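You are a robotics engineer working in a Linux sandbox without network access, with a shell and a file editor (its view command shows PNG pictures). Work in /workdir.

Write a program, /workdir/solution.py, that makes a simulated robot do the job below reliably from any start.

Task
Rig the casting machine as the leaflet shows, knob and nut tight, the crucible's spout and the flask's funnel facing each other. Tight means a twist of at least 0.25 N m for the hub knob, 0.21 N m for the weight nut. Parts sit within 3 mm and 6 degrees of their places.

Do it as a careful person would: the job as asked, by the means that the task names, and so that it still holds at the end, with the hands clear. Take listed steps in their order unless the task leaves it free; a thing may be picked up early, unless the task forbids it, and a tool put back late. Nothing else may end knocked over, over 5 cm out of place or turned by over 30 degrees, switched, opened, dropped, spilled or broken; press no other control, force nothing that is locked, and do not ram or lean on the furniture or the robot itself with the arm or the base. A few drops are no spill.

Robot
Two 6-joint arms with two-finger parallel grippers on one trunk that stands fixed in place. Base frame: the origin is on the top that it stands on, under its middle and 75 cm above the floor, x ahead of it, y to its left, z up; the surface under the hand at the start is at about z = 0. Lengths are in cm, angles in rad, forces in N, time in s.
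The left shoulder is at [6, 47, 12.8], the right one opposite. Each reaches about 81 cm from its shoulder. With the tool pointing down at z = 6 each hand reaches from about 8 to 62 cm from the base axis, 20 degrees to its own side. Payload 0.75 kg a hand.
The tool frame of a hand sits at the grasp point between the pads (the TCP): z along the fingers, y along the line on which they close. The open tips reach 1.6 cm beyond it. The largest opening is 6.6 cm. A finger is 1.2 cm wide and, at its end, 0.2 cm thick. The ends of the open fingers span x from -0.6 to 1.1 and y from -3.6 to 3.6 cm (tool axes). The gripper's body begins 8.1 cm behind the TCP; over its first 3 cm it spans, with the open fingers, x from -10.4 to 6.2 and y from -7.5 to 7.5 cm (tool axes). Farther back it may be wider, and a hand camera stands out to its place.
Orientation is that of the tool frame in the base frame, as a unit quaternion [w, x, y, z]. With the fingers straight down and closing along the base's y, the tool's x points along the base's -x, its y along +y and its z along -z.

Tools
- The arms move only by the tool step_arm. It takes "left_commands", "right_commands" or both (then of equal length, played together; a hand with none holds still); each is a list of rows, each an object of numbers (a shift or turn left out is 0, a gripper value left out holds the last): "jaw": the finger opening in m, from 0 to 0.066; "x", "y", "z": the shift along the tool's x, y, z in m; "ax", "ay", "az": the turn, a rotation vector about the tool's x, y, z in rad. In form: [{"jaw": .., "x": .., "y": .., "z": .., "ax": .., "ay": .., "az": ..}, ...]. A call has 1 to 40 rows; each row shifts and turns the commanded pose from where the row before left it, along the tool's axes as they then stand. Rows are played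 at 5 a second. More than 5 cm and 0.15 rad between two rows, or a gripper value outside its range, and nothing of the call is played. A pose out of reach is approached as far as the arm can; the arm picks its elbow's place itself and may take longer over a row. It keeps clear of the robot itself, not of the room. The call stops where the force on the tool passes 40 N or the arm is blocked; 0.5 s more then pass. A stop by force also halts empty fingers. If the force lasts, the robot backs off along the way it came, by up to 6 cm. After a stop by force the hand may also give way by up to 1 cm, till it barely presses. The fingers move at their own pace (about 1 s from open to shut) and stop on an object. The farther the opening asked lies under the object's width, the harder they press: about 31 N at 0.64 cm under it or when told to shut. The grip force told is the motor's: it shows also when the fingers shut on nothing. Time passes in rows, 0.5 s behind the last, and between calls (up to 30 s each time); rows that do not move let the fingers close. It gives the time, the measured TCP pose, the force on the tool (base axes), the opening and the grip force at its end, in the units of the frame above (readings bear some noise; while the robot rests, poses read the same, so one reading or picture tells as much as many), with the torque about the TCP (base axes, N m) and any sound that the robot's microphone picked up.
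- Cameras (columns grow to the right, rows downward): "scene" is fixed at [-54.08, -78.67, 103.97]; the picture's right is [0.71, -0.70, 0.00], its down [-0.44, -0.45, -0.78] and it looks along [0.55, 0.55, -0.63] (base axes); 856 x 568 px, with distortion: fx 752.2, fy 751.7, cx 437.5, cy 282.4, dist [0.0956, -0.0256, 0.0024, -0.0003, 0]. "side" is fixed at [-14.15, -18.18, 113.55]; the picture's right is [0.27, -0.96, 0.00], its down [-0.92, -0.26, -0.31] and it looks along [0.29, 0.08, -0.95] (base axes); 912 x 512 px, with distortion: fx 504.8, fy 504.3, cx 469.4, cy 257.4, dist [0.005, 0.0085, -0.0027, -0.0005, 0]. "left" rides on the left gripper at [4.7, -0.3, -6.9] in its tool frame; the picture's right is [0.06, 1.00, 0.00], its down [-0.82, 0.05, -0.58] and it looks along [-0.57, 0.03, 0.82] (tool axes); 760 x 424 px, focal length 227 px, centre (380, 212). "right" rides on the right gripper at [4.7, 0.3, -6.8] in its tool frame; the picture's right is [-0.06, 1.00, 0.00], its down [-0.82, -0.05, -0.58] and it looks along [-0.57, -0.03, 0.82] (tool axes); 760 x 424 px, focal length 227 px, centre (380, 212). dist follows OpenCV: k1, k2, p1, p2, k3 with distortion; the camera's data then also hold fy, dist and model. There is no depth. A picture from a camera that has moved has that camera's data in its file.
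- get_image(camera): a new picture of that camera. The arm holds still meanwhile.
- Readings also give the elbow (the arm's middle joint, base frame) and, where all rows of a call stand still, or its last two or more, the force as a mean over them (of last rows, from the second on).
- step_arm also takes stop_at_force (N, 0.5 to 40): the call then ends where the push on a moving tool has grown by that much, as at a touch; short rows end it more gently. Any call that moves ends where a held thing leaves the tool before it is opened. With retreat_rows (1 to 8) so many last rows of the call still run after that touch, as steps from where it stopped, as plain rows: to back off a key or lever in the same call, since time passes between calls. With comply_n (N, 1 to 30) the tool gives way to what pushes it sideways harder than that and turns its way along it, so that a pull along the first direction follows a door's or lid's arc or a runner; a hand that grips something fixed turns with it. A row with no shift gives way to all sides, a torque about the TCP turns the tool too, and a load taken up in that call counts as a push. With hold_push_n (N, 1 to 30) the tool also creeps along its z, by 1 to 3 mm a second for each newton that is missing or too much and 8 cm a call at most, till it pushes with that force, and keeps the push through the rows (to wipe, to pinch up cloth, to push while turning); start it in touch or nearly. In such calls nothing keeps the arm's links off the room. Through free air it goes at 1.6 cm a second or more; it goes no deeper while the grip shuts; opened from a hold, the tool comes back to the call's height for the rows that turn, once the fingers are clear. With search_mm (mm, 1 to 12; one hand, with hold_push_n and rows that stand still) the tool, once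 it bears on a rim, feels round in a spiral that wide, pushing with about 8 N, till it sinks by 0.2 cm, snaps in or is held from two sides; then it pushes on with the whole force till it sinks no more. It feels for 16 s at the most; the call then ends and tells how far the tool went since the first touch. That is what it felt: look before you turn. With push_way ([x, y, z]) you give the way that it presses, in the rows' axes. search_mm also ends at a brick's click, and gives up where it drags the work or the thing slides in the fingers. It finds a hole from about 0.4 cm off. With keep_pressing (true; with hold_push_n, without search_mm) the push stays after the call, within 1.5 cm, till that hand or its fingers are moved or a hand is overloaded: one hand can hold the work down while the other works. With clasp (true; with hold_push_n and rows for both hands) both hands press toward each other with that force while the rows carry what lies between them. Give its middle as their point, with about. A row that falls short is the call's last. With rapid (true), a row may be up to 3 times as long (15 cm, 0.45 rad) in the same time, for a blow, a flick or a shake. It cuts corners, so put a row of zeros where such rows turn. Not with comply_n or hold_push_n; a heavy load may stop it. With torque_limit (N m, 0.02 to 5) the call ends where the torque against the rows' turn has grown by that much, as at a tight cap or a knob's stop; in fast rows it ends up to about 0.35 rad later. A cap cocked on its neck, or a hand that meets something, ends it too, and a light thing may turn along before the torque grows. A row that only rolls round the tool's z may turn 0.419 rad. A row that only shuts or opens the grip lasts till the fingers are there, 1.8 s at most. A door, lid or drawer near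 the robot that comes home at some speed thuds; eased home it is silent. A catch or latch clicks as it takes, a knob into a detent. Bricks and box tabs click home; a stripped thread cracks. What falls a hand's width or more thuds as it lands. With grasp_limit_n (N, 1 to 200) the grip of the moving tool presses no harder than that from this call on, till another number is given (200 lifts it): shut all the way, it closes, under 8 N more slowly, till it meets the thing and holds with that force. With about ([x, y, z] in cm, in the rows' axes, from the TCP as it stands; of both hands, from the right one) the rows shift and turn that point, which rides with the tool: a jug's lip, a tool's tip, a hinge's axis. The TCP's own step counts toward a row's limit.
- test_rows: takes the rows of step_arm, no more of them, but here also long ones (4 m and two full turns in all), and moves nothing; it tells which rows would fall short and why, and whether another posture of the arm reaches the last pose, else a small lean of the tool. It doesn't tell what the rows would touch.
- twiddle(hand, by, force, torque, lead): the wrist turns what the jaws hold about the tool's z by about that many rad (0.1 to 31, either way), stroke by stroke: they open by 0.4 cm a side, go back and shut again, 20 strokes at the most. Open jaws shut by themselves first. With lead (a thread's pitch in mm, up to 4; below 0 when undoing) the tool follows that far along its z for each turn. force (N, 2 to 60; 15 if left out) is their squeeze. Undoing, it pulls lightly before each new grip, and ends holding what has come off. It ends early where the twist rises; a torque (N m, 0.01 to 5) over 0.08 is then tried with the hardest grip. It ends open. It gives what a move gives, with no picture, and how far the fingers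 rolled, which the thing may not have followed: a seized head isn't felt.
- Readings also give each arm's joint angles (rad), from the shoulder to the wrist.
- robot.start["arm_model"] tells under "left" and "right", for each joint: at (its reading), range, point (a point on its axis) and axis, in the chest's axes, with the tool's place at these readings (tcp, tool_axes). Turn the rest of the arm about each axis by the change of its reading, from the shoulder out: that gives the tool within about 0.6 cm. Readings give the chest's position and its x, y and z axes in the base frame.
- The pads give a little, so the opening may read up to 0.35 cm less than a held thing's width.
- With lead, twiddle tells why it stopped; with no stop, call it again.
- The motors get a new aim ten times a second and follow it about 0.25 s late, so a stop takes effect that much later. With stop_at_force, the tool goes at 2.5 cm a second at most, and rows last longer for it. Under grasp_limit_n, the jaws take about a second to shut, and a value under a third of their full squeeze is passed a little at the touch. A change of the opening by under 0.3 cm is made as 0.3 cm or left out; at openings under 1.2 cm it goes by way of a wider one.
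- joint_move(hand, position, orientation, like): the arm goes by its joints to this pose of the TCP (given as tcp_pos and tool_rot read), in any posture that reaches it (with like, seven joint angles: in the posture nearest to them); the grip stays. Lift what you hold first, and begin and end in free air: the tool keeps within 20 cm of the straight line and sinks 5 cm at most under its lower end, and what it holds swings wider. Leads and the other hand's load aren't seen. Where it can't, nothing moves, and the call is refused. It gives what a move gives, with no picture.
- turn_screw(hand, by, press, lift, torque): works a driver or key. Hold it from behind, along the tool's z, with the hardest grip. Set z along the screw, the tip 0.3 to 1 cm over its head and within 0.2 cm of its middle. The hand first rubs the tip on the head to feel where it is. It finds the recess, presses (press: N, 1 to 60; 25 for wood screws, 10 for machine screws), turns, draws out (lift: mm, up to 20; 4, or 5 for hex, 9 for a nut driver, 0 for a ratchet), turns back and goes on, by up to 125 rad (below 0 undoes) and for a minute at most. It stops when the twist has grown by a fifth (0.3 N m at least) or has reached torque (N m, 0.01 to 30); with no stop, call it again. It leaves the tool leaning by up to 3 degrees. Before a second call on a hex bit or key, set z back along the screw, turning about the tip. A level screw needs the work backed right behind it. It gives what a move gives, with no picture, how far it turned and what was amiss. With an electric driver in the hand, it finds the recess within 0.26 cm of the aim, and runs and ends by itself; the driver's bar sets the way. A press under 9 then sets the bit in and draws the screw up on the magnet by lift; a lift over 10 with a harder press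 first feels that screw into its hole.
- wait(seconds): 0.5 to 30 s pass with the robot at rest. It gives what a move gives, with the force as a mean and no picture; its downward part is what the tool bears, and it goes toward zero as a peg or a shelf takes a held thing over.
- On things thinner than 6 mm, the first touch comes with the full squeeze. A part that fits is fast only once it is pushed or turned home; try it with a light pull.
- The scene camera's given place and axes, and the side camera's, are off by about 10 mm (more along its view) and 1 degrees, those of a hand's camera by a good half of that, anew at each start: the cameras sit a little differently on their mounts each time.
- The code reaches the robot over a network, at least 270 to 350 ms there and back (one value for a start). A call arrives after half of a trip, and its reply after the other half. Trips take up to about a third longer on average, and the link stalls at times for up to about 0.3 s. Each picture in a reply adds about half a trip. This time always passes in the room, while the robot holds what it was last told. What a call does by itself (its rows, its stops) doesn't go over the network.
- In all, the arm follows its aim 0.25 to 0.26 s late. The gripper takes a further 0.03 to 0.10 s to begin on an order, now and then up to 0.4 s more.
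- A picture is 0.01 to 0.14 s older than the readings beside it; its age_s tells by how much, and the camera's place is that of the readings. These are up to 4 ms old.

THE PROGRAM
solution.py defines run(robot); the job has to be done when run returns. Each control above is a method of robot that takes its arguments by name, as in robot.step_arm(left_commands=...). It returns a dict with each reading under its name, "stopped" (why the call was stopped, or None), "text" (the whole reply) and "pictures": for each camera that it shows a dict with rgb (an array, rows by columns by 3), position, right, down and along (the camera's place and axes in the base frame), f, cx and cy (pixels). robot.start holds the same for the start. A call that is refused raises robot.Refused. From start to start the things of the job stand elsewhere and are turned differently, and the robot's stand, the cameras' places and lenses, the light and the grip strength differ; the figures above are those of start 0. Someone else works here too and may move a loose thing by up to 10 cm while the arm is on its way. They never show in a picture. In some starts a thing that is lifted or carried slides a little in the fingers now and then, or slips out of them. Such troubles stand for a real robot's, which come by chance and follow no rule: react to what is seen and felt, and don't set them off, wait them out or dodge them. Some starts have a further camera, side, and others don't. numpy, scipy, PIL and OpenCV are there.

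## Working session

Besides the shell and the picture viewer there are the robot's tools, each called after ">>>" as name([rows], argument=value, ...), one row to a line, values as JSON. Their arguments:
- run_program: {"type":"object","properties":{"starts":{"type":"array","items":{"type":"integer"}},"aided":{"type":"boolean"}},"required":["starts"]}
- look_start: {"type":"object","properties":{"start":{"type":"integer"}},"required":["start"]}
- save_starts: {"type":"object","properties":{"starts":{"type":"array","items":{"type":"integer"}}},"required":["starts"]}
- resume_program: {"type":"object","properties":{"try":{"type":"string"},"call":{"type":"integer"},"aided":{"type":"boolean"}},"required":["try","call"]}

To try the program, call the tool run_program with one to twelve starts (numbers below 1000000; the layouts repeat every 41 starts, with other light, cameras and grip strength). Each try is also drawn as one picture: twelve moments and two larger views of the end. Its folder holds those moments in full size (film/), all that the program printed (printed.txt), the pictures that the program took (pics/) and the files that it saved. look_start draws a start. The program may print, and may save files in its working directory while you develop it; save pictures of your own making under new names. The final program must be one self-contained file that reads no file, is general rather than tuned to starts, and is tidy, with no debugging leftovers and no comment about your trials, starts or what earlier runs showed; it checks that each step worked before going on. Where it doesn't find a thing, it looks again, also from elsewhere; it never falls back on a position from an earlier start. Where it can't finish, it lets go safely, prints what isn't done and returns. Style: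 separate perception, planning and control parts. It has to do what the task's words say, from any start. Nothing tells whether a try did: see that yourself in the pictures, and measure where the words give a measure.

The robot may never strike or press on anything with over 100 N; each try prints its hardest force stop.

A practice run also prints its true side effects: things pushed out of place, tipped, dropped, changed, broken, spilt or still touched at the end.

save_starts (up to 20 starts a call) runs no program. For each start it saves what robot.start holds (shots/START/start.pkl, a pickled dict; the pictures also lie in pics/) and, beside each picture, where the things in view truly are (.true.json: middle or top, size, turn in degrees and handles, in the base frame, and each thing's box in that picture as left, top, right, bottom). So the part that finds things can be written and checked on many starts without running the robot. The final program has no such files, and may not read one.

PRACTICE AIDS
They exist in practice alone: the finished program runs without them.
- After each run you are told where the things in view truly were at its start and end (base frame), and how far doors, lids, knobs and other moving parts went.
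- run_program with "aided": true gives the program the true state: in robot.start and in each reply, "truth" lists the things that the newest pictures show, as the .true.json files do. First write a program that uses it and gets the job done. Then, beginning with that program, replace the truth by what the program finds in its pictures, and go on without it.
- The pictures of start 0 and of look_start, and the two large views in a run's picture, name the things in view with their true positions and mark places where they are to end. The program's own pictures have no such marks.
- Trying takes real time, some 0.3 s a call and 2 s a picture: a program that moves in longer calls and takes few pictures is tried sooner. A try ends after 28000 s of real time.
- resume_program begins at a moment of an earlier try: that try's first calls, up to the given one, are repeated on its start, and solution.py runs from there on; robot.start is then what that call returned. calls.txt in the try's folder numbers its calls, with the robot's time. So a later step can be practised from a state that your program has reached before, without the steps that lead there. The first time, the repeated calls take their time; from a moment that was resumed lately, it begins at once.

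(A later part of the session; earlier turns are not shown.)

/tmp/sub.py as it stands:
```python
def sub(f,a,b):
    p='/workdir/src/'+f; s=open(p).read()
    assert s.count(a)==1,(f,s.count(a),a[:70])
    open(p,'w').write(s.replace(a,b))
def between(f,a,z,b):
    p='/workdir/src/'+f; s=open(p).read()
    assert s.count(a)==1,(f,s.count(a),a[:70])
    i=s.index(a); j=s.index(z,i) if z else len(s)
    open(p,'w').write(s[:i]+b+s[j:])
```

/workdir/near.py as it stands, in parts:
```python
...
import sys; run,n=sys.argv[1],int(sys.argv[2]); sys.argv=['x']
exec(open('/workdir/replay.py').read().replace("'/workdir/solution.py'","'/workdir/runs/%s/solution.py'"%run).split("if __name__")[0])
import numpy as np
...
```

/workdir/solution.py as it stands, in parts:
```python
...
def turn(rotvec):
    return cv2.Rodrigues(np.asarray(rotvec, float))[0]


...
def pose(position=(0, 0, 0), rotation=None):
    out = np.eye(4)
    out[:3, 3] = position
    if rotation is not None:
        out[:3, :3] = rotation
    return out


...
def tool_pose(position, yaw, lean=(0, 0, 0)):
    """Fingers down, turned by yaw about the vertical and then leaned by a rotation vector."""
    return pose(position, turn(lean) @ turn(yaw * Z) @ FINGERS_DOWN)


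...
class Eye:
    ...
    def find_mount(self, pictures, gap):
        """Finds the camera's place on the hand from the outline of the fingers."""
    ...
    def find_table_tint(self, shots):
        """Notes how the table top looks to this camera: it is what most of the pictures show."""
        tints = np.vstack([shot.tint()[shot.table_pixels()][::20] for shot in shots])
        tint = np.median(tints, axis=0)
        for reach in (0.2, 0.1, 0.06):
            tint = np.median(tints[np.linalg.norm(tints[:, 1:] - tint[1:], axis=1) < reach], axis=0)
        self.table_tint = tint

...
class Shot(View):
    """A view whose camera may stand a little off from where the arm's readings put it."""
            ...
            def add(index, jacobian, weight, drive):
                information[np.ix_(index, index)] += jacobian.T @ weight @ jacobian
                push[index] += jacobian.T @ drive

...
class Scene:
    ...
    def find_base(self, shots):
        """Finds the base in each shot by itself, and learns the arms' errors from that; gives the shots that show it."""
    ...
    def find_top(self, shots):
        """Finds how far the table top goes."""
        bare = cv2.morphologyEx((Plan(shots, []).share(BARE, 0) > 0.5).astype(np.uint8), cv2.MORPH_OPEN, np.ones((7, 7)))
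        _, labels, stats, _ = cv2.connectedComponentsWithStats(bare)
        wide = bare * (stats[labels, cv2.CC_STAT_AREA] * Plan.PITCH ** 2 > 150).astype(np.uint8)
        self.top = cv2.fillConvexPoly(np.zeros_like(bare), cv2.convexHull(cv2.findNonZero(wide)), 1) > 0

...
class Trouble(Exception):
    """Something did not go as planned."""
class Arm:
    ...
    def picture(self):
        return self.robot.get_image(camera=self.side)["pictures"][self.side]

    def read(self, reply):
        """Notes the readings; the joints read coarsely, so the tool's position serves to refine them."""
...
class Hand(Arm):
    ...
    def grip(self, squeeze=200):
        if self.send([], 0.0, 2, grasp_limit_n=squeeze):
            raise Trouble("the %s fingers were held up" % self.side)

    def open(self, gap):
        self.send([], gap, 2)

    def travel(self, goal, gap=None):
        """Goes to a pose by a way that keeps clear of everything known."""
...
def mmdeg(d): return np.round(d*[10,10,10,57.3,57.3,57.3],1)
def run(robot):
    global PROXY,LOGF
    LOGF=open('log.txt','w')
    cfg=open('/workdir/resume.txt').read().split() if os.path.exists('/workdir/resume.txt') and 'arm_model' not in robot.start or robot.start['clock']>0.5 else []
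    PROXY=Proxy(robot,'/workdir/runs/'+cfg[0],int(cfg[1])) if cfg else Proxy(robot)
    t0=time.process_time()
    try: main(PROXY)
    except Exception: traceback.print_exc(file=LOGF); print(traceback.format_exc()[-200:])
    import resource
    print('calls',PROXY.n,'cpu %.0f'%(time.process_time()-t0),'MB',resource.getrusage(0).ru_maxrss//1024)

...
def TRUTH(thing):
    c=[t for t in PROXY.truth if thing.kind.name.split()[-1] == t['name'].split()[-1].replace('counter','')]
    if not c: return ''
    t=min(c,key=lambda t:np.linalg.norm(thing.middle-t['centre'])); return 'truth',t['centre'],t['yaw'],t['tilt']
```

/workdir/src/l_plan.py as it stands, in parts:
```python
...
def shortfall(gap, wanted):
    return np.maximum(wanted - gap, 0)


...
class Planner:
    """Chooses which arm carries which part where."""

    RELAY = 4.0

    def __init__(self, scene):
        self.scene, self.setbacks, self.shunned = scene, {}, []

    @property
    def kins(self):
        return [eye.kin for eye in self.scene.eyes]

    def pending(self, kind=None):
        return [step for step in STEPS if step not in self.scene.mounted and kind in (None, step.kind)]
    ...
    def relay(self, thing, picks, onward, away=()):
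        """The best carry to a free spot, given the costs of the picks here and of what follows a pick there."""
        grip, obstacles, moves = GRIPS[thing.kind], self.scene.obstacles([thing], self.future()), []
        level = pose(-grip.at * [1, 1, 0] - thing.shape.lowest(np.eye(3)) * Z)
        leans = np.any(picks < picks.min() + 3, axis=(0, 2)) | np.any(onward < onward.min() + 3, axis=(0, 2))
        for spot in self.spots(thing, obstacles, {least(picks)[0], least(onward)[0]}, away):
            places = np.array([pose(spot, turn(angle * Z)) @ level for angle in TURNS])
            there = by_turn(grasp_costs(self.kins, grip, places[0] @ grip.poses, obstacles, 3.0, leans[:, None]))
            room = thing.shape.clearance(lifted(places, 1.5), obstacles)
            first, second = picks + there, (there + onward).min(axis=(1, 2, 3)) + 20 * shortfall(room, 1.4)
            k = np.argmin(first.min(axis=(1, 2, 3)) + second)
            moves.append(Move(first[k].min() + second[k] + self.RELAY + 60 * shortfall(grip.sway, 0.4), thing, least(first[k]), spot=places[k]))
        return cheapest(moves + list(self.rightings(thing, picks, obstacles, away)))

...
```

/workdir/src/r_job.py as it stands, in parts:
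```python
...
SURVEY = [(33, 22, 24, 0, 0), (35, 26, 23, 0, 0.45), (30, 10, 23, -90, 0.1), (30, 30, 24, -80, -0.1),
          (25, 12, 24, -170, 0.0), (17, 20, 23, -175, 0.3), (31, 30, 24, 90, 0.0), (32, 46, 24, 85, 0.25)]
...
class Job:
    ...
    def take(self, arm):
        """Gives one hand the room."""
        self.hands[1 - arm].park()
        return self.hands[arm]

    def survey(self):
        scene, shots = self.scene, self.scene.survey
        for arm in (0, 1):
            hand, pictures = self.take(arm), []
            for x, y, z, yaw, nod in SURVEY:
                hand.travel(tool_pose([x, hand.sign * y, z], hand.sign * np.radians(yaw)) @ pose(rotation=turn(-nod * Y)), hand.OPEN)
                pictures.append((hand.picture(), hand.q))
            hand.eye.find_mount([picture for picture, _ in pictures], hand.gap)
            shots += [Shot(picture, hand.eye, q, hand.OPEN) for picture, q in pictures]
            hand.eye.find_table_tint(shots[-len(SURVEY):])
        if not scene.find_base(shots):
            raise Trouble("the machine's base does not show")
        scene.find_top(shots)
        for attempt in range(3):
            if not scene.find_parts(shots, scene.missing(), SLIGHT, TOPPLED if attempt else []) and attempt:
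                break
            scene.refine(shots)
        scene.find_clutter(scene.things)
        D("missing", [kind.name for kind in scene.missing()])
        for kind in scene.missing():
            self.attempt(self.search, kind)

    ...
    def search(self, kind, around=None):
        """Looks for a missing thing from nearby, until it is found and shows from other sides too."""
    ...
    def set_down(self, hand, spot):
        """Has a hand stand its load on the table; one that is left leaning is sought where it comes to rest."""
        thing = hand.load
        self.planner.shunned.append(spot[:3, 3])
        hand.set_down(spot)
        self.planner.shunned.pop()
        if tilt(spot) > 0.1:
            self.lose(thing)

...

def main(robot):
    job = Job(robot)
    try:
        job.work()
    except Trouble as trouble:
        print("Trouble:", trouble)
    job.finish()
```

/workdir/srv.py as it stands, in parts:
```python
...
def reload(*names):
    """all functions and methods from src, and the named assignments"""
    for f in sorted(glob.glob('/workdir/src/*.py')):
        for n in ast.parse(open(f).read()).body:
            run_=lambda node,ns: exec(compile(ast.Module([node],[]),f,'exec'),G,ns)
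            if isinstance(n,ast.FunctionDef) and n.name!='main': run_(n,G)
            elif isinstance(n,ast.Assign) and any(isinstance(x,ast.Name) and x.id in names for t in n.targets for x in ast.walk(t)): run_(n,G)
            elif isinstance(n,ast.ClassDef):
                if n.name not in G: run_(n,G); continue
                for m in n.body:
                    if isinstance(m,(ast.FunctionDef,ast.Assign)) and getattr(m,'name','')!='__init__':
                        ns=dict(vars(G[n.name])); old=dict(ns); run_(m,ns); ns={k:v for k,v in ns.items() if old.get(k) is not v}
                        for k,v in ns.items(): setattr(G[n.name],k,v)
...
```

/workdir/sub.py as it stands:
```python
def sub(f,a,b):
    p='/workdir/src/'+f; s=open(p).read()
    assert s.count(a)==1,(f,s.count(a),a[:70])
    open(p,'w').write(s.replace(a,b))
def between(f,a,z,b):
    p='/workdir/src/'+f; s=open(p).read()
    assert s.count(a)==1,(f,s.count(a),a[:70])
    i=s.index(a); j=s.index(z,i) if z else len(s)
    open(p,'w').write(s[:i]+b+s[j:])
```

```bash
cd /workdir; cat > /tmp/e.py <<'E'
from sub import *
between('r_job.py','    def survey(self):','        scene.find_top(shots)','''    def scan(self, hand, shift):
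        """Takes shots of one side of the table, and learns from them how the hand's camera sits and what the table looks like."""
        pictures = []
        for x, y, z, yaw, nod in SURVEY:
            with contextlib.suppress(Trouble):
                position = np.add([x, y, z], shift) * [1, hand.sign, 1]
                hand.travel(tool_pose(position, hand.sign * np.radians(yaw)) @ pose(rotation=turn(-nod * Y)), hand.OPEN)
            pictures.append((hand.picture(), hand.q))
        hand.eye.find_mount([picture for picture, _ in pictures], hand.gap)
        shots = [Shot(picture, hand.eye, q, hand.OPEN) for picture, q in pictures]
        hand.eye.find_table_tint(shots)
        return shots

    def survey(self):
        scene, shots = self.scene, self.scene.survey
        for shift in ((0, 0, 0), (2, 5, -2)):
            shots[:] = [shot for arm in (0, 1) for shot in self.scan(self.take(arm), shift)]
            if scene.find_base(shots):
                break
        else:
            raise Trouble("the machine's base does not show")
''')
sub('r_job.py','''        self.planner.shunned.append(spot[:3, 3])
''','''        self.planner.relays[thing.kind] += 1
        self.planner.shunned.append(spot[:3, 3])
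''')
sub('l_plan.py','''self.scene, self.setbacks, self.shunned = scene, {}, []''','''self.scene, self.setbacks, self.relays, self.shunned = scene, {}, collections.Counter(), []''')
sub('l_plan.py','''    """Chooses which arm carries which part where."""
''','''    """Chooses which arm carries which part where.

    It keeps the setbacks that ways of taking a part have met, how often parts were set down, and the spots where that failed.
    """
''')
sub('l_plan.py','''        leans = np.any(picks <''','''        toll = self.RELAY + 2 * (self.relays[thing.kind] // thing.kind.count) ** 2 + 60 * shortfall(grip.sway, 0.4)
        leans = np.any(picks <''')
sub('l_plan.py','second[k] + self.RELAY + 60 * shortfall(grip.sway, 0.4), thing','second[k] + toll, thing')
E
./py /tmp/e.py
cat > build.py <<'E'
import sys,glob,re,ast
src=''.join(open(f).read() for f in sorted(glob.glob('/workdir/src/*.py')))
open('/workdir/lib.py','w').write(src+'\nD=mmdeg=state=TRUTH=lambda *a: None\n')
if sys.argv[1:]==['--final']:
    src=''.join(l for l in src.splitlines(True) if not re.match(r'\s*D\(',l)).replace('def main(robot):','def run(robot):')
    tree=ast.parse(src)
    assert not re.search(r'\b(D|mmdeg|state|TRUTH)\(',src)
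else:
    for f in sys.argv[1:]: src+='\n\n'+open(f).read()
open('/workdir/solution.py','w').write(src)
E
python3 build.py --final; wc solution.py; python3 -c "import pyflakes" ; python3 -c "import pycodestyle"; cat > lint.py <<'E'
import ast,re,collections
src=open('/workdir/solution.py').read(); tree=ast.parse(src)
for f in ast.walk(tree):
    if isinstance(f,ast.FunctionDef):
        st={n.id for n in ast.walk(f) if isinstance(n,ast.Name) and isinstance(n.ctx,ast.Store)}|{a.arg for a in f.args.args}
        ld={n.id for n in ast.walk(f) if isinstance(n,ast.Name) and isinstance(n.ctx,ast.Load)}
        if st-ld-{'_','self'}: print('unused in',f.name,st-ld-{'_','self'})
used=collections.Counter([n.id for n in ast.walk(tree) if isinstance(n,ast.Name) and isinstance(n.ctx,ast.Load)]+[n.attr for n in ast.walk(tree) if isinstance(n,ast.Attribute) and isinstance(n.ctx,ast.Load)])
defs={n.name for n in ast.walk(tree) if isinstance(n,(ast.FunctionDef,ast.ClassDef))}|{n.attr for n in ast.walk(tree) if isinstance(n,ast.Attribute) and isinstance(n.ctx,ast.Store)}
for b in [tree]+[n for n in ast.walk(tree) if isinstance(n,ast.ClassDef)]:
    defs|={x.id for n in b.body if isinstance(n,ast.Assign) for t in n.targets for x in ast.walk(t) if isinstance(x,ast.Name)}
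print('never read:',sorted(d for d in defs if not used[d] and not d.startswith('__')))
L=src.splitlines(); print('lines',len(L),'over 120:',sum(len(l)>120 for l in L),'over 130:',sum(len(l)>130 for l in L),'max',max(map(len,L)))
E
python3 lint.py
```

```text
  2546  15438 127926 solution.py
never read: ['run']
lines 2546 over 120: 70 over 130: 18 max 150Traceback (most recent call last):
  File "<string>", line 1, in <module>
    import pyflakes
ModuleNotFoundError: No module named 'pyflakes'
Traceback (most recent call last):
  File "<string>", line 1, in <module>
    import pycodestyle
ModuleNotFoundError: No module named 'pycodestyle'
```

```bash
cd /workdir; python3 build.py x_dev.py; cat > sm.sh <<'E'
#!/bin/bash
# short summary of a run's logs
for d in /workdir/runs/$1_start*; do echo "== $(basename $d): $(grep -c ===== $d/log.txt) moves, $(grep -c 'search ' $d/log.txt) searches, $(grep -c entered $d/log.txt) entries, $(grep -c ' lowered' $d/log.txt) lowerings"; grep -E "TROUBLE|lost|missing \['|Error" $d/log.txt | sed "s/\['gap.*//; s/(stopped in row.*hand): /(/; s/; the commanded.*//" | tr '\n' '|' | cut -c1-600; echo; done
E
chmod +x sm.sh
```

```text
(no output)
```

>>> run_program(starts=[82,83,84,85,86,87,88,90], aided=true)

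```text
start 82: the program ran to its end; ended at 1897 s after 823 calls; force stops 0; side effects: none; picture: runs/037_start82/film.png
truly, at the start (base frame, cm): casting arm middle [30.5, -2.2, 4.9], turned -170.0 degrees; thick washer middle [45.6, 34.0, 1.4], turned 72.0 degrees; counterweight middle [30.8, 18.3, 0.7], turned -105.0 degrees; counterweight middle [13.7, 21.7, 0.7], turned -9.0 degrees; counterweight middle [38.4, 37.1, 1.7], turned 7.0 degrees; stop rod middle [44.2, 39.7, 6.0], turned -97.0 degrees; flask cradle middle [2.3, -12.3, 1.4], turned -60.0 degrees; plaster flask middle [27.4, -14.1, 2.5], turned -104.0 degrees; crucible carriage middle [46.3, -34.6, 0.9], turned 40.0 degrees; crucible middle [43.9, -16.0, 1.9], turned 21.0 degrees; hub knob middle [28.8, 30.5, 1.5], turned 110.0 degrees; weight nut middle [30.4, 10.9, 1.2], turned 88.0 degrees; flask chock middle [34.5, -18.0, 1.2], turned -90.0 degrees; arm rest middle [21.9, 5.7, 0.6], turned -82.0 degrees; casting machine leaflet middle [61.4, -1.6, 13.3], turned -90.0 degrees; stepped stick middle [37.0, -46.5, 8.0], turned -90.0 degrees
truly, at the end (base frame, cm): casting arm middle [37.5, 4.7, 9.9], turned -90.0 degrees; thick washer middle [37.5, 6.5, 7.8], turned -7.0 degrees; counterweight middle [37.5, 17.9, 10.9], turned 127.0 degrees; counterweight middle [37.6, 17.9, 9.5], turned -143.0 degrees; counterweight middle [37.6, 18.0, 8.1], turned 40.0 degrees; stop rod middle [33.9, 1.3, 5.8], turned -123.0 degrees; flask cradle middle [37.5, -7.7, 8.7], turned -90.0 degrees; plaster flask middle [37.5, -7.7, 11.0], turned -90.0 degrees; crucible carriage middle [37.5, -0.7, 8.3], turned 89.0 degrees; crucible middle [37.5, -1.4, 10.1], turned -90.0 degrees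; hub knob middle [37.5, 6.5, 9.3], turned 144.0 degrees; weight nut middle [37.6, 18.0, 12.4], turned 5.0 degrees; stepped stick middle [37.0, -46.5, 8.0], turned -90.0 degrees; end knob middle [29.5, -46.5, 2.0], turned -90.0 degrees; stick board middle [33.5, -46.5, 1.0], turned -90.0 degrees; weight board middle [33.8, 37.5, 1.5], turned -97.0 degrees
The machine is rigged.
calls 823 cpu 62 MB 262

start 83: the program ran to its end; ended at 1964 s after 855 calls; force stops 0; side effects: none; picture: runs/037_start83/film.png
truly, at the start (base frame, cm): casting arm middle [19.5, -11.1, 4.4], turned 63.0 degrees; thick washer middle [26.0, 35.2, 0.4], turned -73.0 degrees; counterweight middle [14.5, 22.8, 0.7], turned 4.0 degrees; counterweight middle [45.9, 21.1, 1.7], turned -7.0 degrees; counterweight middle [24.9, 18.1, 1.7], turned 104.0 degrees; stop rod middle [45.5, 27.0, 6.0], turned -90.0 degrees; flask cradle middle [23.0, -34.8, 1.4], turned -120.0 degrees; plaster flask middle [43.6, -23.1, 2.5], turned -138.0 degrees; crucible carriage middle [46.6, -32.4, 0.9], turned -70.0 degrees; crucible middle [45.6, -12.6, 1.9], turned -52.0 degrees; hub knob middle [32.4, 34.8, 1.1], turned -3.0 degrees; weight nut middle [41.4, 41.0, 0.8], turned -110.0 degrees; flask chock middle [34.5, -28.0, 1.2], turned -90.0 degrees; arm rest middle [23.1, -11.1, 0.6], turned -102.0 degrees; weight board middle [35.5, 23.5, 1.5], turned -90.0 degrees; casting machine leaflet middle [61.9, -3.5, 13.3], turned -90.0 degrees
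truly, at the end (base frame, cm): casting arm middle [37.5, -5.3, 9.9], turned -91.0 degrees; thick washer middle [37.5, -3.5, 7.8], turned -19.0 degrees; counterweight middle [37.7, 8.0, 9.5], turned -68.0 degrees; counterweight middle [37.7, 8.0, 10.9], turned 83.0 degrees; counterweight middle [37.7, 8.0, 8.1], turned -29.0 degrees; stop rod middle [33.9, -8.7, 5.8], turned -3.0 degrees; flask cradle middle [37.4, -17.6, 8.7], turned -90.0 degrees; plaster flask middle [37.4, -17.6, 11.0], turned -90.0 degrees; crucible carriage middle [37.5, -10.6, 8.3], turned 90.0 degrees; crucible middle [37.4, -11.3, 10.1], turned -92.0 degrees; hub knob middle [37.5, -3.5, 9.3], turned -82.0 degrees; weight nut middle [37.7, 8.0, 12.4], turned -26.0 degrees; stepped stick middle [37.0, -56.5, 8.0], turned -90.0 degrees; end knob middle [29.5, -56.5, 2.0], turned -90.0 degrees; stick board middle [33.5, -56.5, 1.0], turned -90.0 degrees; flask chock middle [34.5, -28.0, 1.2], turned -90.0 degrees
The machine is rigged.
calls 855 cpu 66 MB 274

start 84: the program ran to its end; ended at 1980 s after 849 calls; force stops 0; side effects: none; picture: runs/037_start84/film.png
truly, at the start (base frame, cm): casting arm middle [11.4, 16.0, 3.7], turned 94.0 degrees; thick washer middle [49.0, 46.4, 0.4], turned 100.0 degrees; counterweight middle [27.7, 28.2, 0.7], turned 51.0 degrees; counterweight middle [23.9, 20.6, 0.7], turned 171.0 degrees; counterweight middle [19.8, 39.2, 1.7], turned -164.0 degrees; stop rod middle [40.5, 42.0, 6.0], turned -90.0 degrees; flask cradle middle [31.8, -3.4, 1.4], turned -123.0 degrees; plaster flask middle [26.8, -29.7, 2.5], turned -139.0 degrees; crucible carriage middle [9.2, -18.9, 0.9], turned 34.0 degrees; crucible middle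 [42.0, -21.8, 1.9], turned -82.0 degrees; hub knob middle [42.0, 21.1, 1.1], turned -110.0 degrees; weight nut middle [39.5, 27.7, 0.8], turned 51.0 degrees; flask chock middle [29.5, -13.0, 1.2], turned -90.0 degrees; arm rest middle [15.8, 16.1, 0.6], turned -86.0 degrees; casting machine leaflet middle [56.9, 11.5, 13.3], turned -90.0 degrees; weight board middle [30.5, 38.5, 1.5], turned -90.0 degrees
truly, at the end (base frame, cm): casting arm middle [32.5, 9.7, 9.9], turned -90.0 degrees; thick washer middle [32.5, 11.5, 7.8], turned -66.0 degrees; counterweight middle [32.4, 23.0, 9.5], turned -128.0 degrees; counterweight middle [32.5, 23.1, 8.1], turned 22.0 degrees; counterweight middle [32.5, 23.0, 10.9], turned -167.0 degrees; stop rod middle [28.9, 6.3, 5.8], turned -102.0 degrees; flask cradle middle [32.6, -2.7, 8.8], turned -90.0 degrees; plaster flask middle [32.6, -2.5, 11.0], turned -90.0 degrees; crucible carriage middle [32.5, 4.4, 8.3], turned -89.0 degrees; crucible middle [32.5, 3.7, 10.2], turned -90.0 degrees; hub knob middle [32.5, 11.5, 9.3], turned -18.0 degrees; weight nut middle [32.4, 23.0, 12.4], turned 33.0 degrees; stepped stick middle [32.0, -41.5, 8.0], turned -90.0 degrees; end knob middle [24.5, -41.5, 2.0], turned -90.0 degrees; stick board middle [28.5, -41.5, 1.0], turned -90.0 degrees; weight board middle [30.4, 38.5, 1.5], turned -90.0 degrees
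The machine is rigged.
calls 849 cpu 63 MB 264

start 85: the program ran to its end; ended at 2051 s after 878 calls; force stops 0; side effects: none; picture: runs/037_start85/film.png
truly, at the start (base frame, cm): casting arm middle [23.5, -11.2, 4.3], turned 96.0 degrees; thick washer middle [45.4, 8.2, 0.4], turned 155.0 degrees; counterweight middle [15.9, 29.1, 0.7], turned 102.0 degrees; counterweight middle [53.7, 21.5, 0.7], turned 81.0 degrees; counterweight middle [33.2, 11.0, 0.7], turned -56.0 degrees; stop rod middle [46.5, 26.7, 6.0], turned -93.0 degrees; flask cradle middle [35.2, -40.4, 1.4], turned -20.0 degrees; plaster flask middle [44.1, -23.3, 2.5], turned -73.0 degrees; crucible carriage middle [13.0, -31.6, 0.9], turned -89.0 degrees; crucible middle [43.4, -10.5, 1.9], turned -180.0 degrees; hub knob middle [44.6, 36.7, 1.1], turned 81.0 degrees; weight nut middle [23.6, 12.3, 0.8], turned 36.0 degrees; arm rest middle [26.8, -5.6, 0.6], turned -69.0 degrees; flask chock middle [34.5, -28.0, 1.2], turned -90.0 degrees; weight board middle [36.3, 23.7, 1.5], turned -93.0 degrees; casting machine leaflet middle [61.9, -5.0, 13.3], turned -91.0 degrees
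truly, at the end (base frame, cm): casting arm middle [37.5, -5.3, 9.9], turned -90.0 degrees; thick washer middle [37.5, -3.5, 7.8], turned 155.0 degrees; counterweight middle [37.6, 8.1, 8.1], turned -23.0 degrees; counterweight middle [37.6, 8.0, 10.9], turned 97.0 degrees; counterweight middle [37.6, 8.0, 9.5], turned 171.0 degrees; stop rod middle [33.9, -8.7, 5.8], turned -14.0 degrees; flask cradle middle [37.5, -17.6, 8.7], turned -89.0 degrees; plaster flask middle [37.5, -17.6, 11.0], turned -89.0 degrees; crucible carriage middle [37.5, -10.6, 8.3], turned -90.0 degrees; crucible middle [37.5, -11.3, 10.1], turned -90.0 degrees; hub knob middle [37.5, -3.5, 9.3], turned -69.0 degrees; weight nut middle [37.6, 8.0, 12.4], turned 29.0 degrees; stepped stick middle [37.0, -56.5, 8.0], turned -90.0 degrees; end knob middle [29.5, -56.5, 2.0], turned -90.0 degrees; stick board middle [33.5, -56.5, 1.0], turned -90.0 degrees; flask chock middle [34.5, -28.0, 1.2], turned -90.0 degrees
Trouble: the right arm has no free way
The machine is rigged.
calls 878 cpu 70 MB 283

start 86: the program ran to its end; ended at 1983 s after 880 calls; force stops 0; side effects: none; picture: runs/037_start86/film.png
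truly, at the start (base frame, cm): casting arm middle [17.6, -4.1, 4.9], turned -73.0 degrees; thick washer middle [41.4, 5.0, 0.4], turned -89.0 degrees; counterweight middle [40.1, 12.7, 0.7], turned 25.0 degrees; counterweight middle [8.7, 31.9, 0.7], turned -91.0 degrees; counterweight middle [36.4, 44.6, 0.7], turned -136.0 degrees; stop rod middle [40.5, 32.0, 6.0], turned -90.0 degrees; flask cradle middle [30.8, -41.9, 1.4], turned 81.0 degrees; plaster flask middle [40.1, -11.2, 2.5], turned 0.0 degrees; crucible carriage middle [19.4, -28.3, 0.9], turned 94.0 degrees; crucible middle [38.0, -21.6, 1.9], turned 32.0 degrees; hub knob middle [36.3, 26.4, 2.1], turned -171.0 degrees; weight nut middle [19.6, 29.9, 1.8], turned 177.0 degrees; flask chock middle [29.5, -23.0, 1.2], turned -90.0 degrees; casting machine leaflet middle [56.1, -4.0, 13.3], turned -91.0 degrees; arm rest middle [16.6, 4.4, 0.6], turned -77.0 degrees; weight board middle [30.5, 28.5, 1.5], turned -90.0 degrees
truly, at the end (base frame, cm): casting arm middle [32.5, -0.3, 9.9], turned -90.0 degrees; thick washer middle [32.5, 1.5, 7.8], turned 149.0 degrees; counterweight middle [32.7, 13.0, 9.5], turned 66.0 degrees; counterweight middle [32.6, 13.0, 10.9], turned -173.0 degrees; counterweight middle [32.6, 13.0, 8.1], turned -89.0 degrees; stop rod middle [28.9, -3.7, 5.8], turned 177.0 degrees; flask cradle middle [32.5, -12.6, 8.8], turned 90.0 degrees; plaster flask middle [32.5, -12.5, 11.0], turned -90.0 degrees; crucible carriage middle [32.4, -5.6, 8.3], turned -90.0 degrees; crucible middle [32.4, -6.4, 10.1], turned -90.0 degrees; hub knob middle [32.5, 1.5, 9.3], turned 80.0 degrees; weight nut middle [32.6, 13.0, 12.4], turned -162.0 degrees; stepped stick middle [32.0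, -51.5, 8.0], turned -90.0 degrees; end knob middle [24.5, -51.5, 2.0], turned -90.0 degrees; stick board middle [28.5, -51.5, 1.0], turned -90.0 degrees; weight board middle [30.5, 28.5, 1.5], turned -90.0 degrees
The machine is rigged.
calls 880 cpu 61 MB 266

start 87: the program ran to its end; ended at 2090 s after 921 calls; force stops 0; side effects: none; picture: runs/037_start87/film.png
truly, at the start (base frame, cm): casting arm middle [20.7, 21.6, 3.7], turned 177.0 degrees; thick washer middle [36.8, -2.7, 0.4], turned -5.0 degrees; counterweight middle [33.5, 47.6, 0.7], turned 151.0 degrees; counterweight middle [24.6, 43.0, 0.7], turned -13.0 degrees; counterweight middle [22.1, -2.3, 1.7], turned 149.0 degrees; stop rod middle [45.5, 37.0, 6.0], turned -90.0 degrees; flask cradle middle [32.0, -10.2, 1.4], turned -136.0 degrees; plaster flask middle [46.5, -19.5, 2.5], turned -2.0 degrees; crucible carriage middle [10.1, -17.6, 0.9], turned -155.0 degrees; crucible middle [26.7, -32.1, 1.9], turned 128.0 degrees; hub knob middle [46.7, 20.2, 1.1], turned -76.0 degrees; weight nut middle [56.7, 35.3, 0.8], turned -17.0 degrees; arm rest middle [23.0, 6.5, 0.6], turned -90.0 degrees; flask chock middle [34.5, -18.0, 1.2], turned -90.0 degrees; weight board middle [35.5, 33.5, 1.5], turned -90.0 degrees; casting machine leaflet middle [61.9, 6.5, 13.3], turned -90.0 degrees
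truly, at the end (base frame, cm): casting arm middle [37.5, 4.7, 9.9], turned -90.0 degrees; thick washer middle [37.5, 6.4, 7.8], turned 52.0 degrees; counterweight middle [37.5, 18.0, 9.5], turned -115.0 degrees; counterweight middle [37.5, 17.9, 10.9], turned 3.0 degrees; counterweight middle [37.5, 18.0, 8.1], turned -177.0 degrees; stop rod middle [33.9, 1.3, 5.8], turned 51.0 degrees; flask cradle middle [37.4, -7.7, 8.8], turned 90.0 degrees; plaster flask middle [37.4, -7.7, 11.0], turned -90.0 degrees; crucible carriage middle [37.5, -0.7, 8.3], turned 90.0 degrees; crucible middle [37.4, -1.4, 10.2], turned -90.0 degrees; hub knob middle [37.5, 6.5, 9.3], turned -4.0 degrees; weight nut middle [37.5, 18.0, 12.4], turned 74.0 degrees; stepped stick middle [37.0, -46.5, 8.0], turned -90.0 degrees; end knob middle [29.5, -46.5, 2.0], turned -90.0 degrees; stick board middle [33.5, -46.5, 1.0], turned -90.0 degrees; weight board middle [35.5, 33.5, 1.5], turned -90.0 degrees
Trouble: the left arm was held up (stopped in row 17 (left hand): the held thing left the tool; the commanded pose is now the measured one)
Trouble: the right arm was held up (stopped in row 8 (right hand): the held thing left the tool; the commanded pose is now the measured one)
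The machine is rigged.
calls 921 cpu 73 MB 268

start 88: the program ran to its end; ended at 2229 s after 953 calls; force stops 0; side effects: none; picture: runs/037_start88/film.png
truly, at the start (base frame, cm): casting arm middle [21.3, 1.3, 4.5], turned 54.0 degrees; thick washer middle [37.2, 14.9, 0.9], turned 18.0 degrees; counterweight middle [47.4, 13.4, 0.7], turned 24.0 degrees; counterweight middle [33.7, 21.8, 0.7], turned 169.0 degrees; counterweight middle [45.1, 22.6, 0.7], turned -80.0 degrees; stop rod middle [42.9, 41.8, 6.0], turned -81.0 degrees; flask cradle middle [11.8, -24.4, 1.4], turned -107.0 degrees; plaster flask middle [40.2, -30.2, 2.5], turned 47.0 degrees; crucible carriage middle [45.2, -13.5, 0.9], turned 15.0 degrees; crucible middle [25.6, -33.7, 1.9], turned 163.0 degrees; hub knob middle [10.0, 34.2, 1.1], turned -150.0 degrees; weight nut middle [19.7, 41.2, 1.3], turned -94.0 degrees; flask chock middle [34.5, -18.0, 1.2], turned -90.0 degrees; arm rest middle [22.4, 5.0, 0.6], turned -95.0 degrees; stepped stick middle [37.0, -46.5, 8.0], turned -90.0 degrees; casting machine leaflet middle [61.9, 6.5, 13.3], turned -90.0 degrees
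truly, at the end (base frame, cm): casting arm middle [37.5, 4.7, 9.9], turned -91.0 degrees; thick washer middle [37.5, 6.5, 7.8], turned -79.0 degrees; counterweight middle [37.7, 18.0, 9.5], turned -85.0 degrees; counterweight middle [37.7, 18.0, 10.9], turned 120.0 degrees; counterweight middle [37.7, 18.0, 8.1], turned 20.0 degrees; stop rod middle [33.9, 1.3, 5.8], turned -44.0 degrees; flask cradle middle [37.3, -7.7, 8.7], turned -91.0 degrees; plaster flask middle [37.3, -7.7, 11.0], turned -91.0 degrees; crucible carriage middle [37.4, -0.6, 8.3], turned -90.0 degrees; crucible middle [37.4, -1.3, 10.1], turned -90.0 degrees; hub knob middle [37.5, 6.5, 9.3], turned -119.0 degrees; weight nut middle [37.7, 18.0, 12.4], turned -58.0 degrees; stepped stick middle [37.0, -46.5, 8.0], turned -90.0 degrees; end knob middle [29.5, -46.5, 2.0], turned -90.0 degrees; stick board middle [33.5, -46.5, 1.0], turned -90.0 degrees; weight board middle [33.4, 36.7, 1.5], turned -81.0 degrees
The machine is rigged.
calls 953 cpu 76 MB 266

start 90: the program ran to its end; ended at 2124 s after 896 calls; force stops 0; side effects: none; picture: runs/037_start90/film.png
truly, at the start (base frame, cm): casting arm middle [16.8, -9.6, 4.6], turned 93.0 degrees; thick washer middle [23.2, 15.2, 0.4], turned 166.0 degrees; counterweight middle [40.0, 11.6, 0.7], turned 87.0 degrees; counterweight middle [39.6, 41.0, 0.7], turned -46.0 degrees; counterweight middle [39.3, 24.8, 1.7], turned 179.0 degrees; stop rod middle [40.9, 30.0, 6.0], turned -89.0 degrees; flask cradle middle [41.6, -24.7, 1.4], turned -64.0 degrees; plaster flask middle [39.3, -11.8, 2.5], turned 41.0 degrees; crucible carriage middle [27.5, -13.6, 0.9], turned 73.0 degrees; crucible middle [6.7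, -30.8, 1.9], turned 112.0 degrees; hub knob middle [5.0, 13.0, 1.1], turned -47.0 degrees; weight nut middle [56.1, 29.8, 0.8], turned -2.0 degrees; flask chock middle [29.5, -23.0, 1.2], turned -90.0 degrees; arm rest middle [15.0, -6.1, 0.6], turned -69.0 degrees; casting machine leaflet middle [56.9, 1.5, 13.3], turned -90.0 degrees; weight board middle [30.9, 26.2, 1.5], turned -89.0 degrees
truly, at the end (base frame, cm): casting arm middle [32.5, -0.3, 9.9], turned -91.0 degrees; thick washer middle [32.5, 1.5, 7.8], turned -125.0 degrees; counterweight middle [32.6, 13.1, 10.9], turned -119.0 degrees; counterweight middle [32.6, 13.0, 8.1], turned -3.0 degrees; counterweight middle [32.7, 13.0, 9.5], turned -37.0 degrees; stop rod middle [28.9, -3.7, 5.8], turned -29.0 degrees; flask cradle middle [32.4, -12.6, 8.7], turned 90.0 degrees; plaster flask middle [32.4, -12.8, 11.0], turned -90.0 degrees; crucible carriage middle [32.5, -5.6, 8.3], turned 91.0 degrees; crucible middle [32.5, -6.3, 10.1], turned -90.0 degrees; hub knob middle [32.5, 1.5, 9.3], turned -110.0 degrees; weight nut middle [32.6, 13.0, 12.4], turned -103.0 degrees; stepped stick middle [32.0, -51.5, 8.0], turned -90.0 degrees; end knob middle [24.5, -51.5, 2.0], turned -90.0 degrees; stick board middle [28.5, -51.5, 1.0], turned -90.0 degrees; weight board middle [30.8, 26.2, 1.5], turned -88.0 degrees
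Trouble: the right arm was held up (stopped in row 17 (right hand): the held thing left the tool; the commanded pose is now the measured one)
Trouble: the left arm was held up (stopped in row 7 (left hand): the held thing left the tool; the commanded pose is now the measured one)
The machine is rigged.
calls 896 cpu 80 MB 273
```

View /workdir/runs/037_start84/film.png

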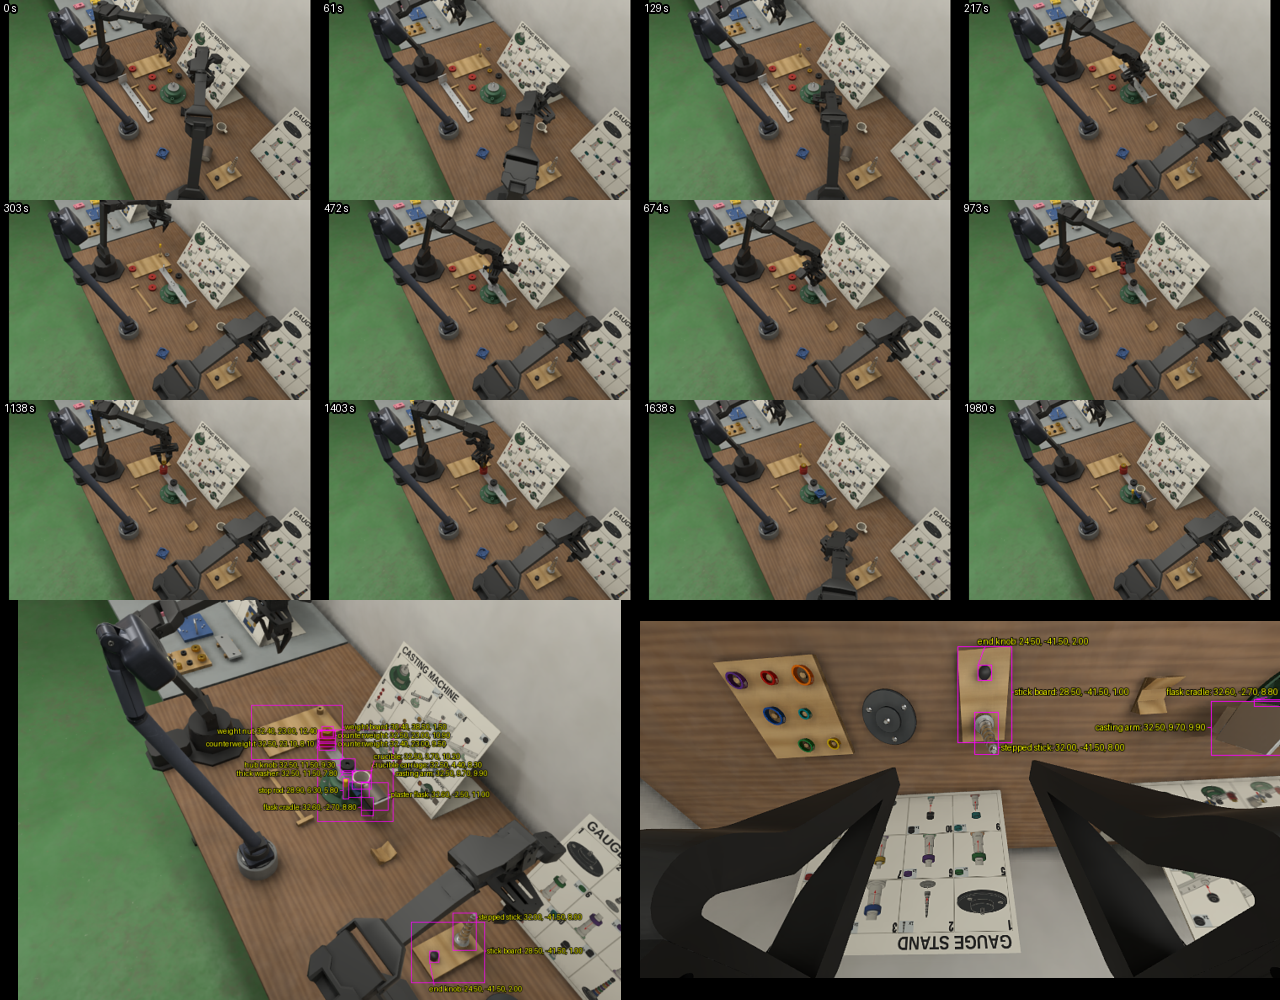

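```bash
cd /workdir; ./sm.sh 037; for d in runs/03[67]_start*; do echo -n "$(basename $d) "; awk '/===== flask : flask/{s=""} /===== flask/{f=1} /===== crucible/{f=0} f&&/centre/{s=s" c"$3} f&&/placed flask/{s=s" "$0} END{print s}' $d/log.txt | sed 's/\[[0-9]*\] placed flask//g' | cut -c1-170; done
```

```text
== 037_start82: 13 moves, 0 searches, 12 entries, 15 lowerings

== 037_start83: 14 moves, 0 searches, 12 entries, 15 lowerings

== 037_start84: 14 moves, 1 searches, 12 entries, 13 lowerings
[112] lost washer|

== 037_start85: 15 moves, 1 searches, 12 entries, 16 lowerings
[151] lost hub knob|[755] TROUBLE the right arm has no free way |

== 037_start86: 12 moves, 0 searches, 12 entries, 16 lowerings

== 037_start87: 15 moves, 2 searches, 12 entries, 15 lowerings
[476] TROUBLE the left arm was held up (the held thing left the tool|[480] lost weight nut|[630] TROUBLE the right arm was held up (the held thing left the tool|[634] lost carriage|

== 037_start88: 16 moves, 1 searches, 12 entries, 16 lowerings
[506] lost weight nut|

== 037_start90: 16 moves, 2 searches, 12 entries, 14 lowerings
[45] TROUBLE the right arm was held up (the held thing left the tool|[49] lost flask|[511] TROUBLE the left arm was held up (the held thing left the tool|[515] lost weight nut|

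036_start33  c0.03  [-0.1 -0.7 -0.6 -2.5  0.1  0.7] ('truth', [37.6, -17.7, 11.0], -89.0, 63)
036_start35  c-0.14 c-0.06  [ 0.1 -2.4 -1.  -2.2 -0.   0.7] ('truth', [37.5, -17.8, 11.0], -90.0, 2)  [-0.2 -1.1  1.  -2.7 -0.  -1.5] ('truth', [37.5, -17.8, 11.0], -90.0, 2)
036_start37  c-0.21 c0.08  [-0.7 -1.6 -0.8 -2.5  0.2  0.9] ('truth', [32.3, -17.7, 11.0], -90.0, 129)
036_start38  c-0.11 c0.01  [-0.5 -0.8  2.4 -1.5 -0.1 -1.9] ('truth', [37.5, -7.8, 11.0], -90.0, 4)  [ 0.4 -1.7 -0.   1.3  0.   0.2] ('truth', [37.5, -7.8, 11.0], -90.0, 4)
036_start39  c0.17 c-0.03  [-0.3 -1.3 -0.8 -2.5 -0.  -0.5] ('truth', [37.4, 2.3, 11.0], -90.0, 3)
036_start48  c-0.29 c-0.02  [-0.1 -1.3  0.6 -2.9  0.   0.9] ('truth', [37.2, -17.8, 11.0], -90.0, 4)
036_start50  c-0.19 c-0.03  [ 0.1 -1.  -0.5 -2.5  0.1  0.9] ('truth', [37.4, -17.7, 11.0], -90.0, 3)
036_start63  c-0.08  [-1.5  2.2  4.2 -3.6  0.  -0.5] ('truth', [32.5, -7.7, 11.0], -90.0, 150)  [ 0.4 -0.3 -0.4 -1.7  0.  -0.9] ('truth', [32.5, -7.7, 11.0], -90.0, 150)
037_start82  c-0.27 c-0.05  [ 0.4 -0.1 -0.2 -2.   0.  -0.9] ('truth', [37.5, -7.7, 11.0], -90.0, 1)
037_start83  c-0.28 c-0.00  [ 0.6 -0.7 -1.3 -2.5  0.1  0.5] ('truth', [37.4, -17.6, 11.0], -90.0, 1)
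037_start84  c-0.13 c-0.07  [ 0.2  1.1  0.8 -0.2 -0.   0.1] ('truth', [32.6, -2.4, 11.0], -90.0, 3)
037_start85  c-0.26 c-0.04  [-0.3 -0.9 -0.6 -2.3  0.   1.1] ('truth', [37.5, -17.6, 11.0], -89.0, 1)
037_start86  c-0.15 c-0.06  [ 0.1 -0.  -0.9 -2.6  0.   0.5] ('truth', [32.5, -12.5, 11.0], -90.0, 3)
037_start87  c-0.07  [-0.3 -0.5 -0.4 -1.9 -0.  -1. ] ('truth', [37.4, -7.7, 11.0], -90.0, 3)
037_start88  c0.17 c0.02  [-0.9 -0.1  0.5 -1.5  0.  -1.1] ('truth', [37.3, -7.7, 11.0], -91.0, 3)  [-0.4 -0.8  0.8  0.3  0.  -0.4] ('truth', [37.3, -7.7, 11.0], -91.0, 3)
037_start90  c-0.16 c0.02  [-0.1 -1.3  1.  -2.6  0.   0.1] ('truth', [32.4, -12.8, 11.0], -90.0, 20)
```

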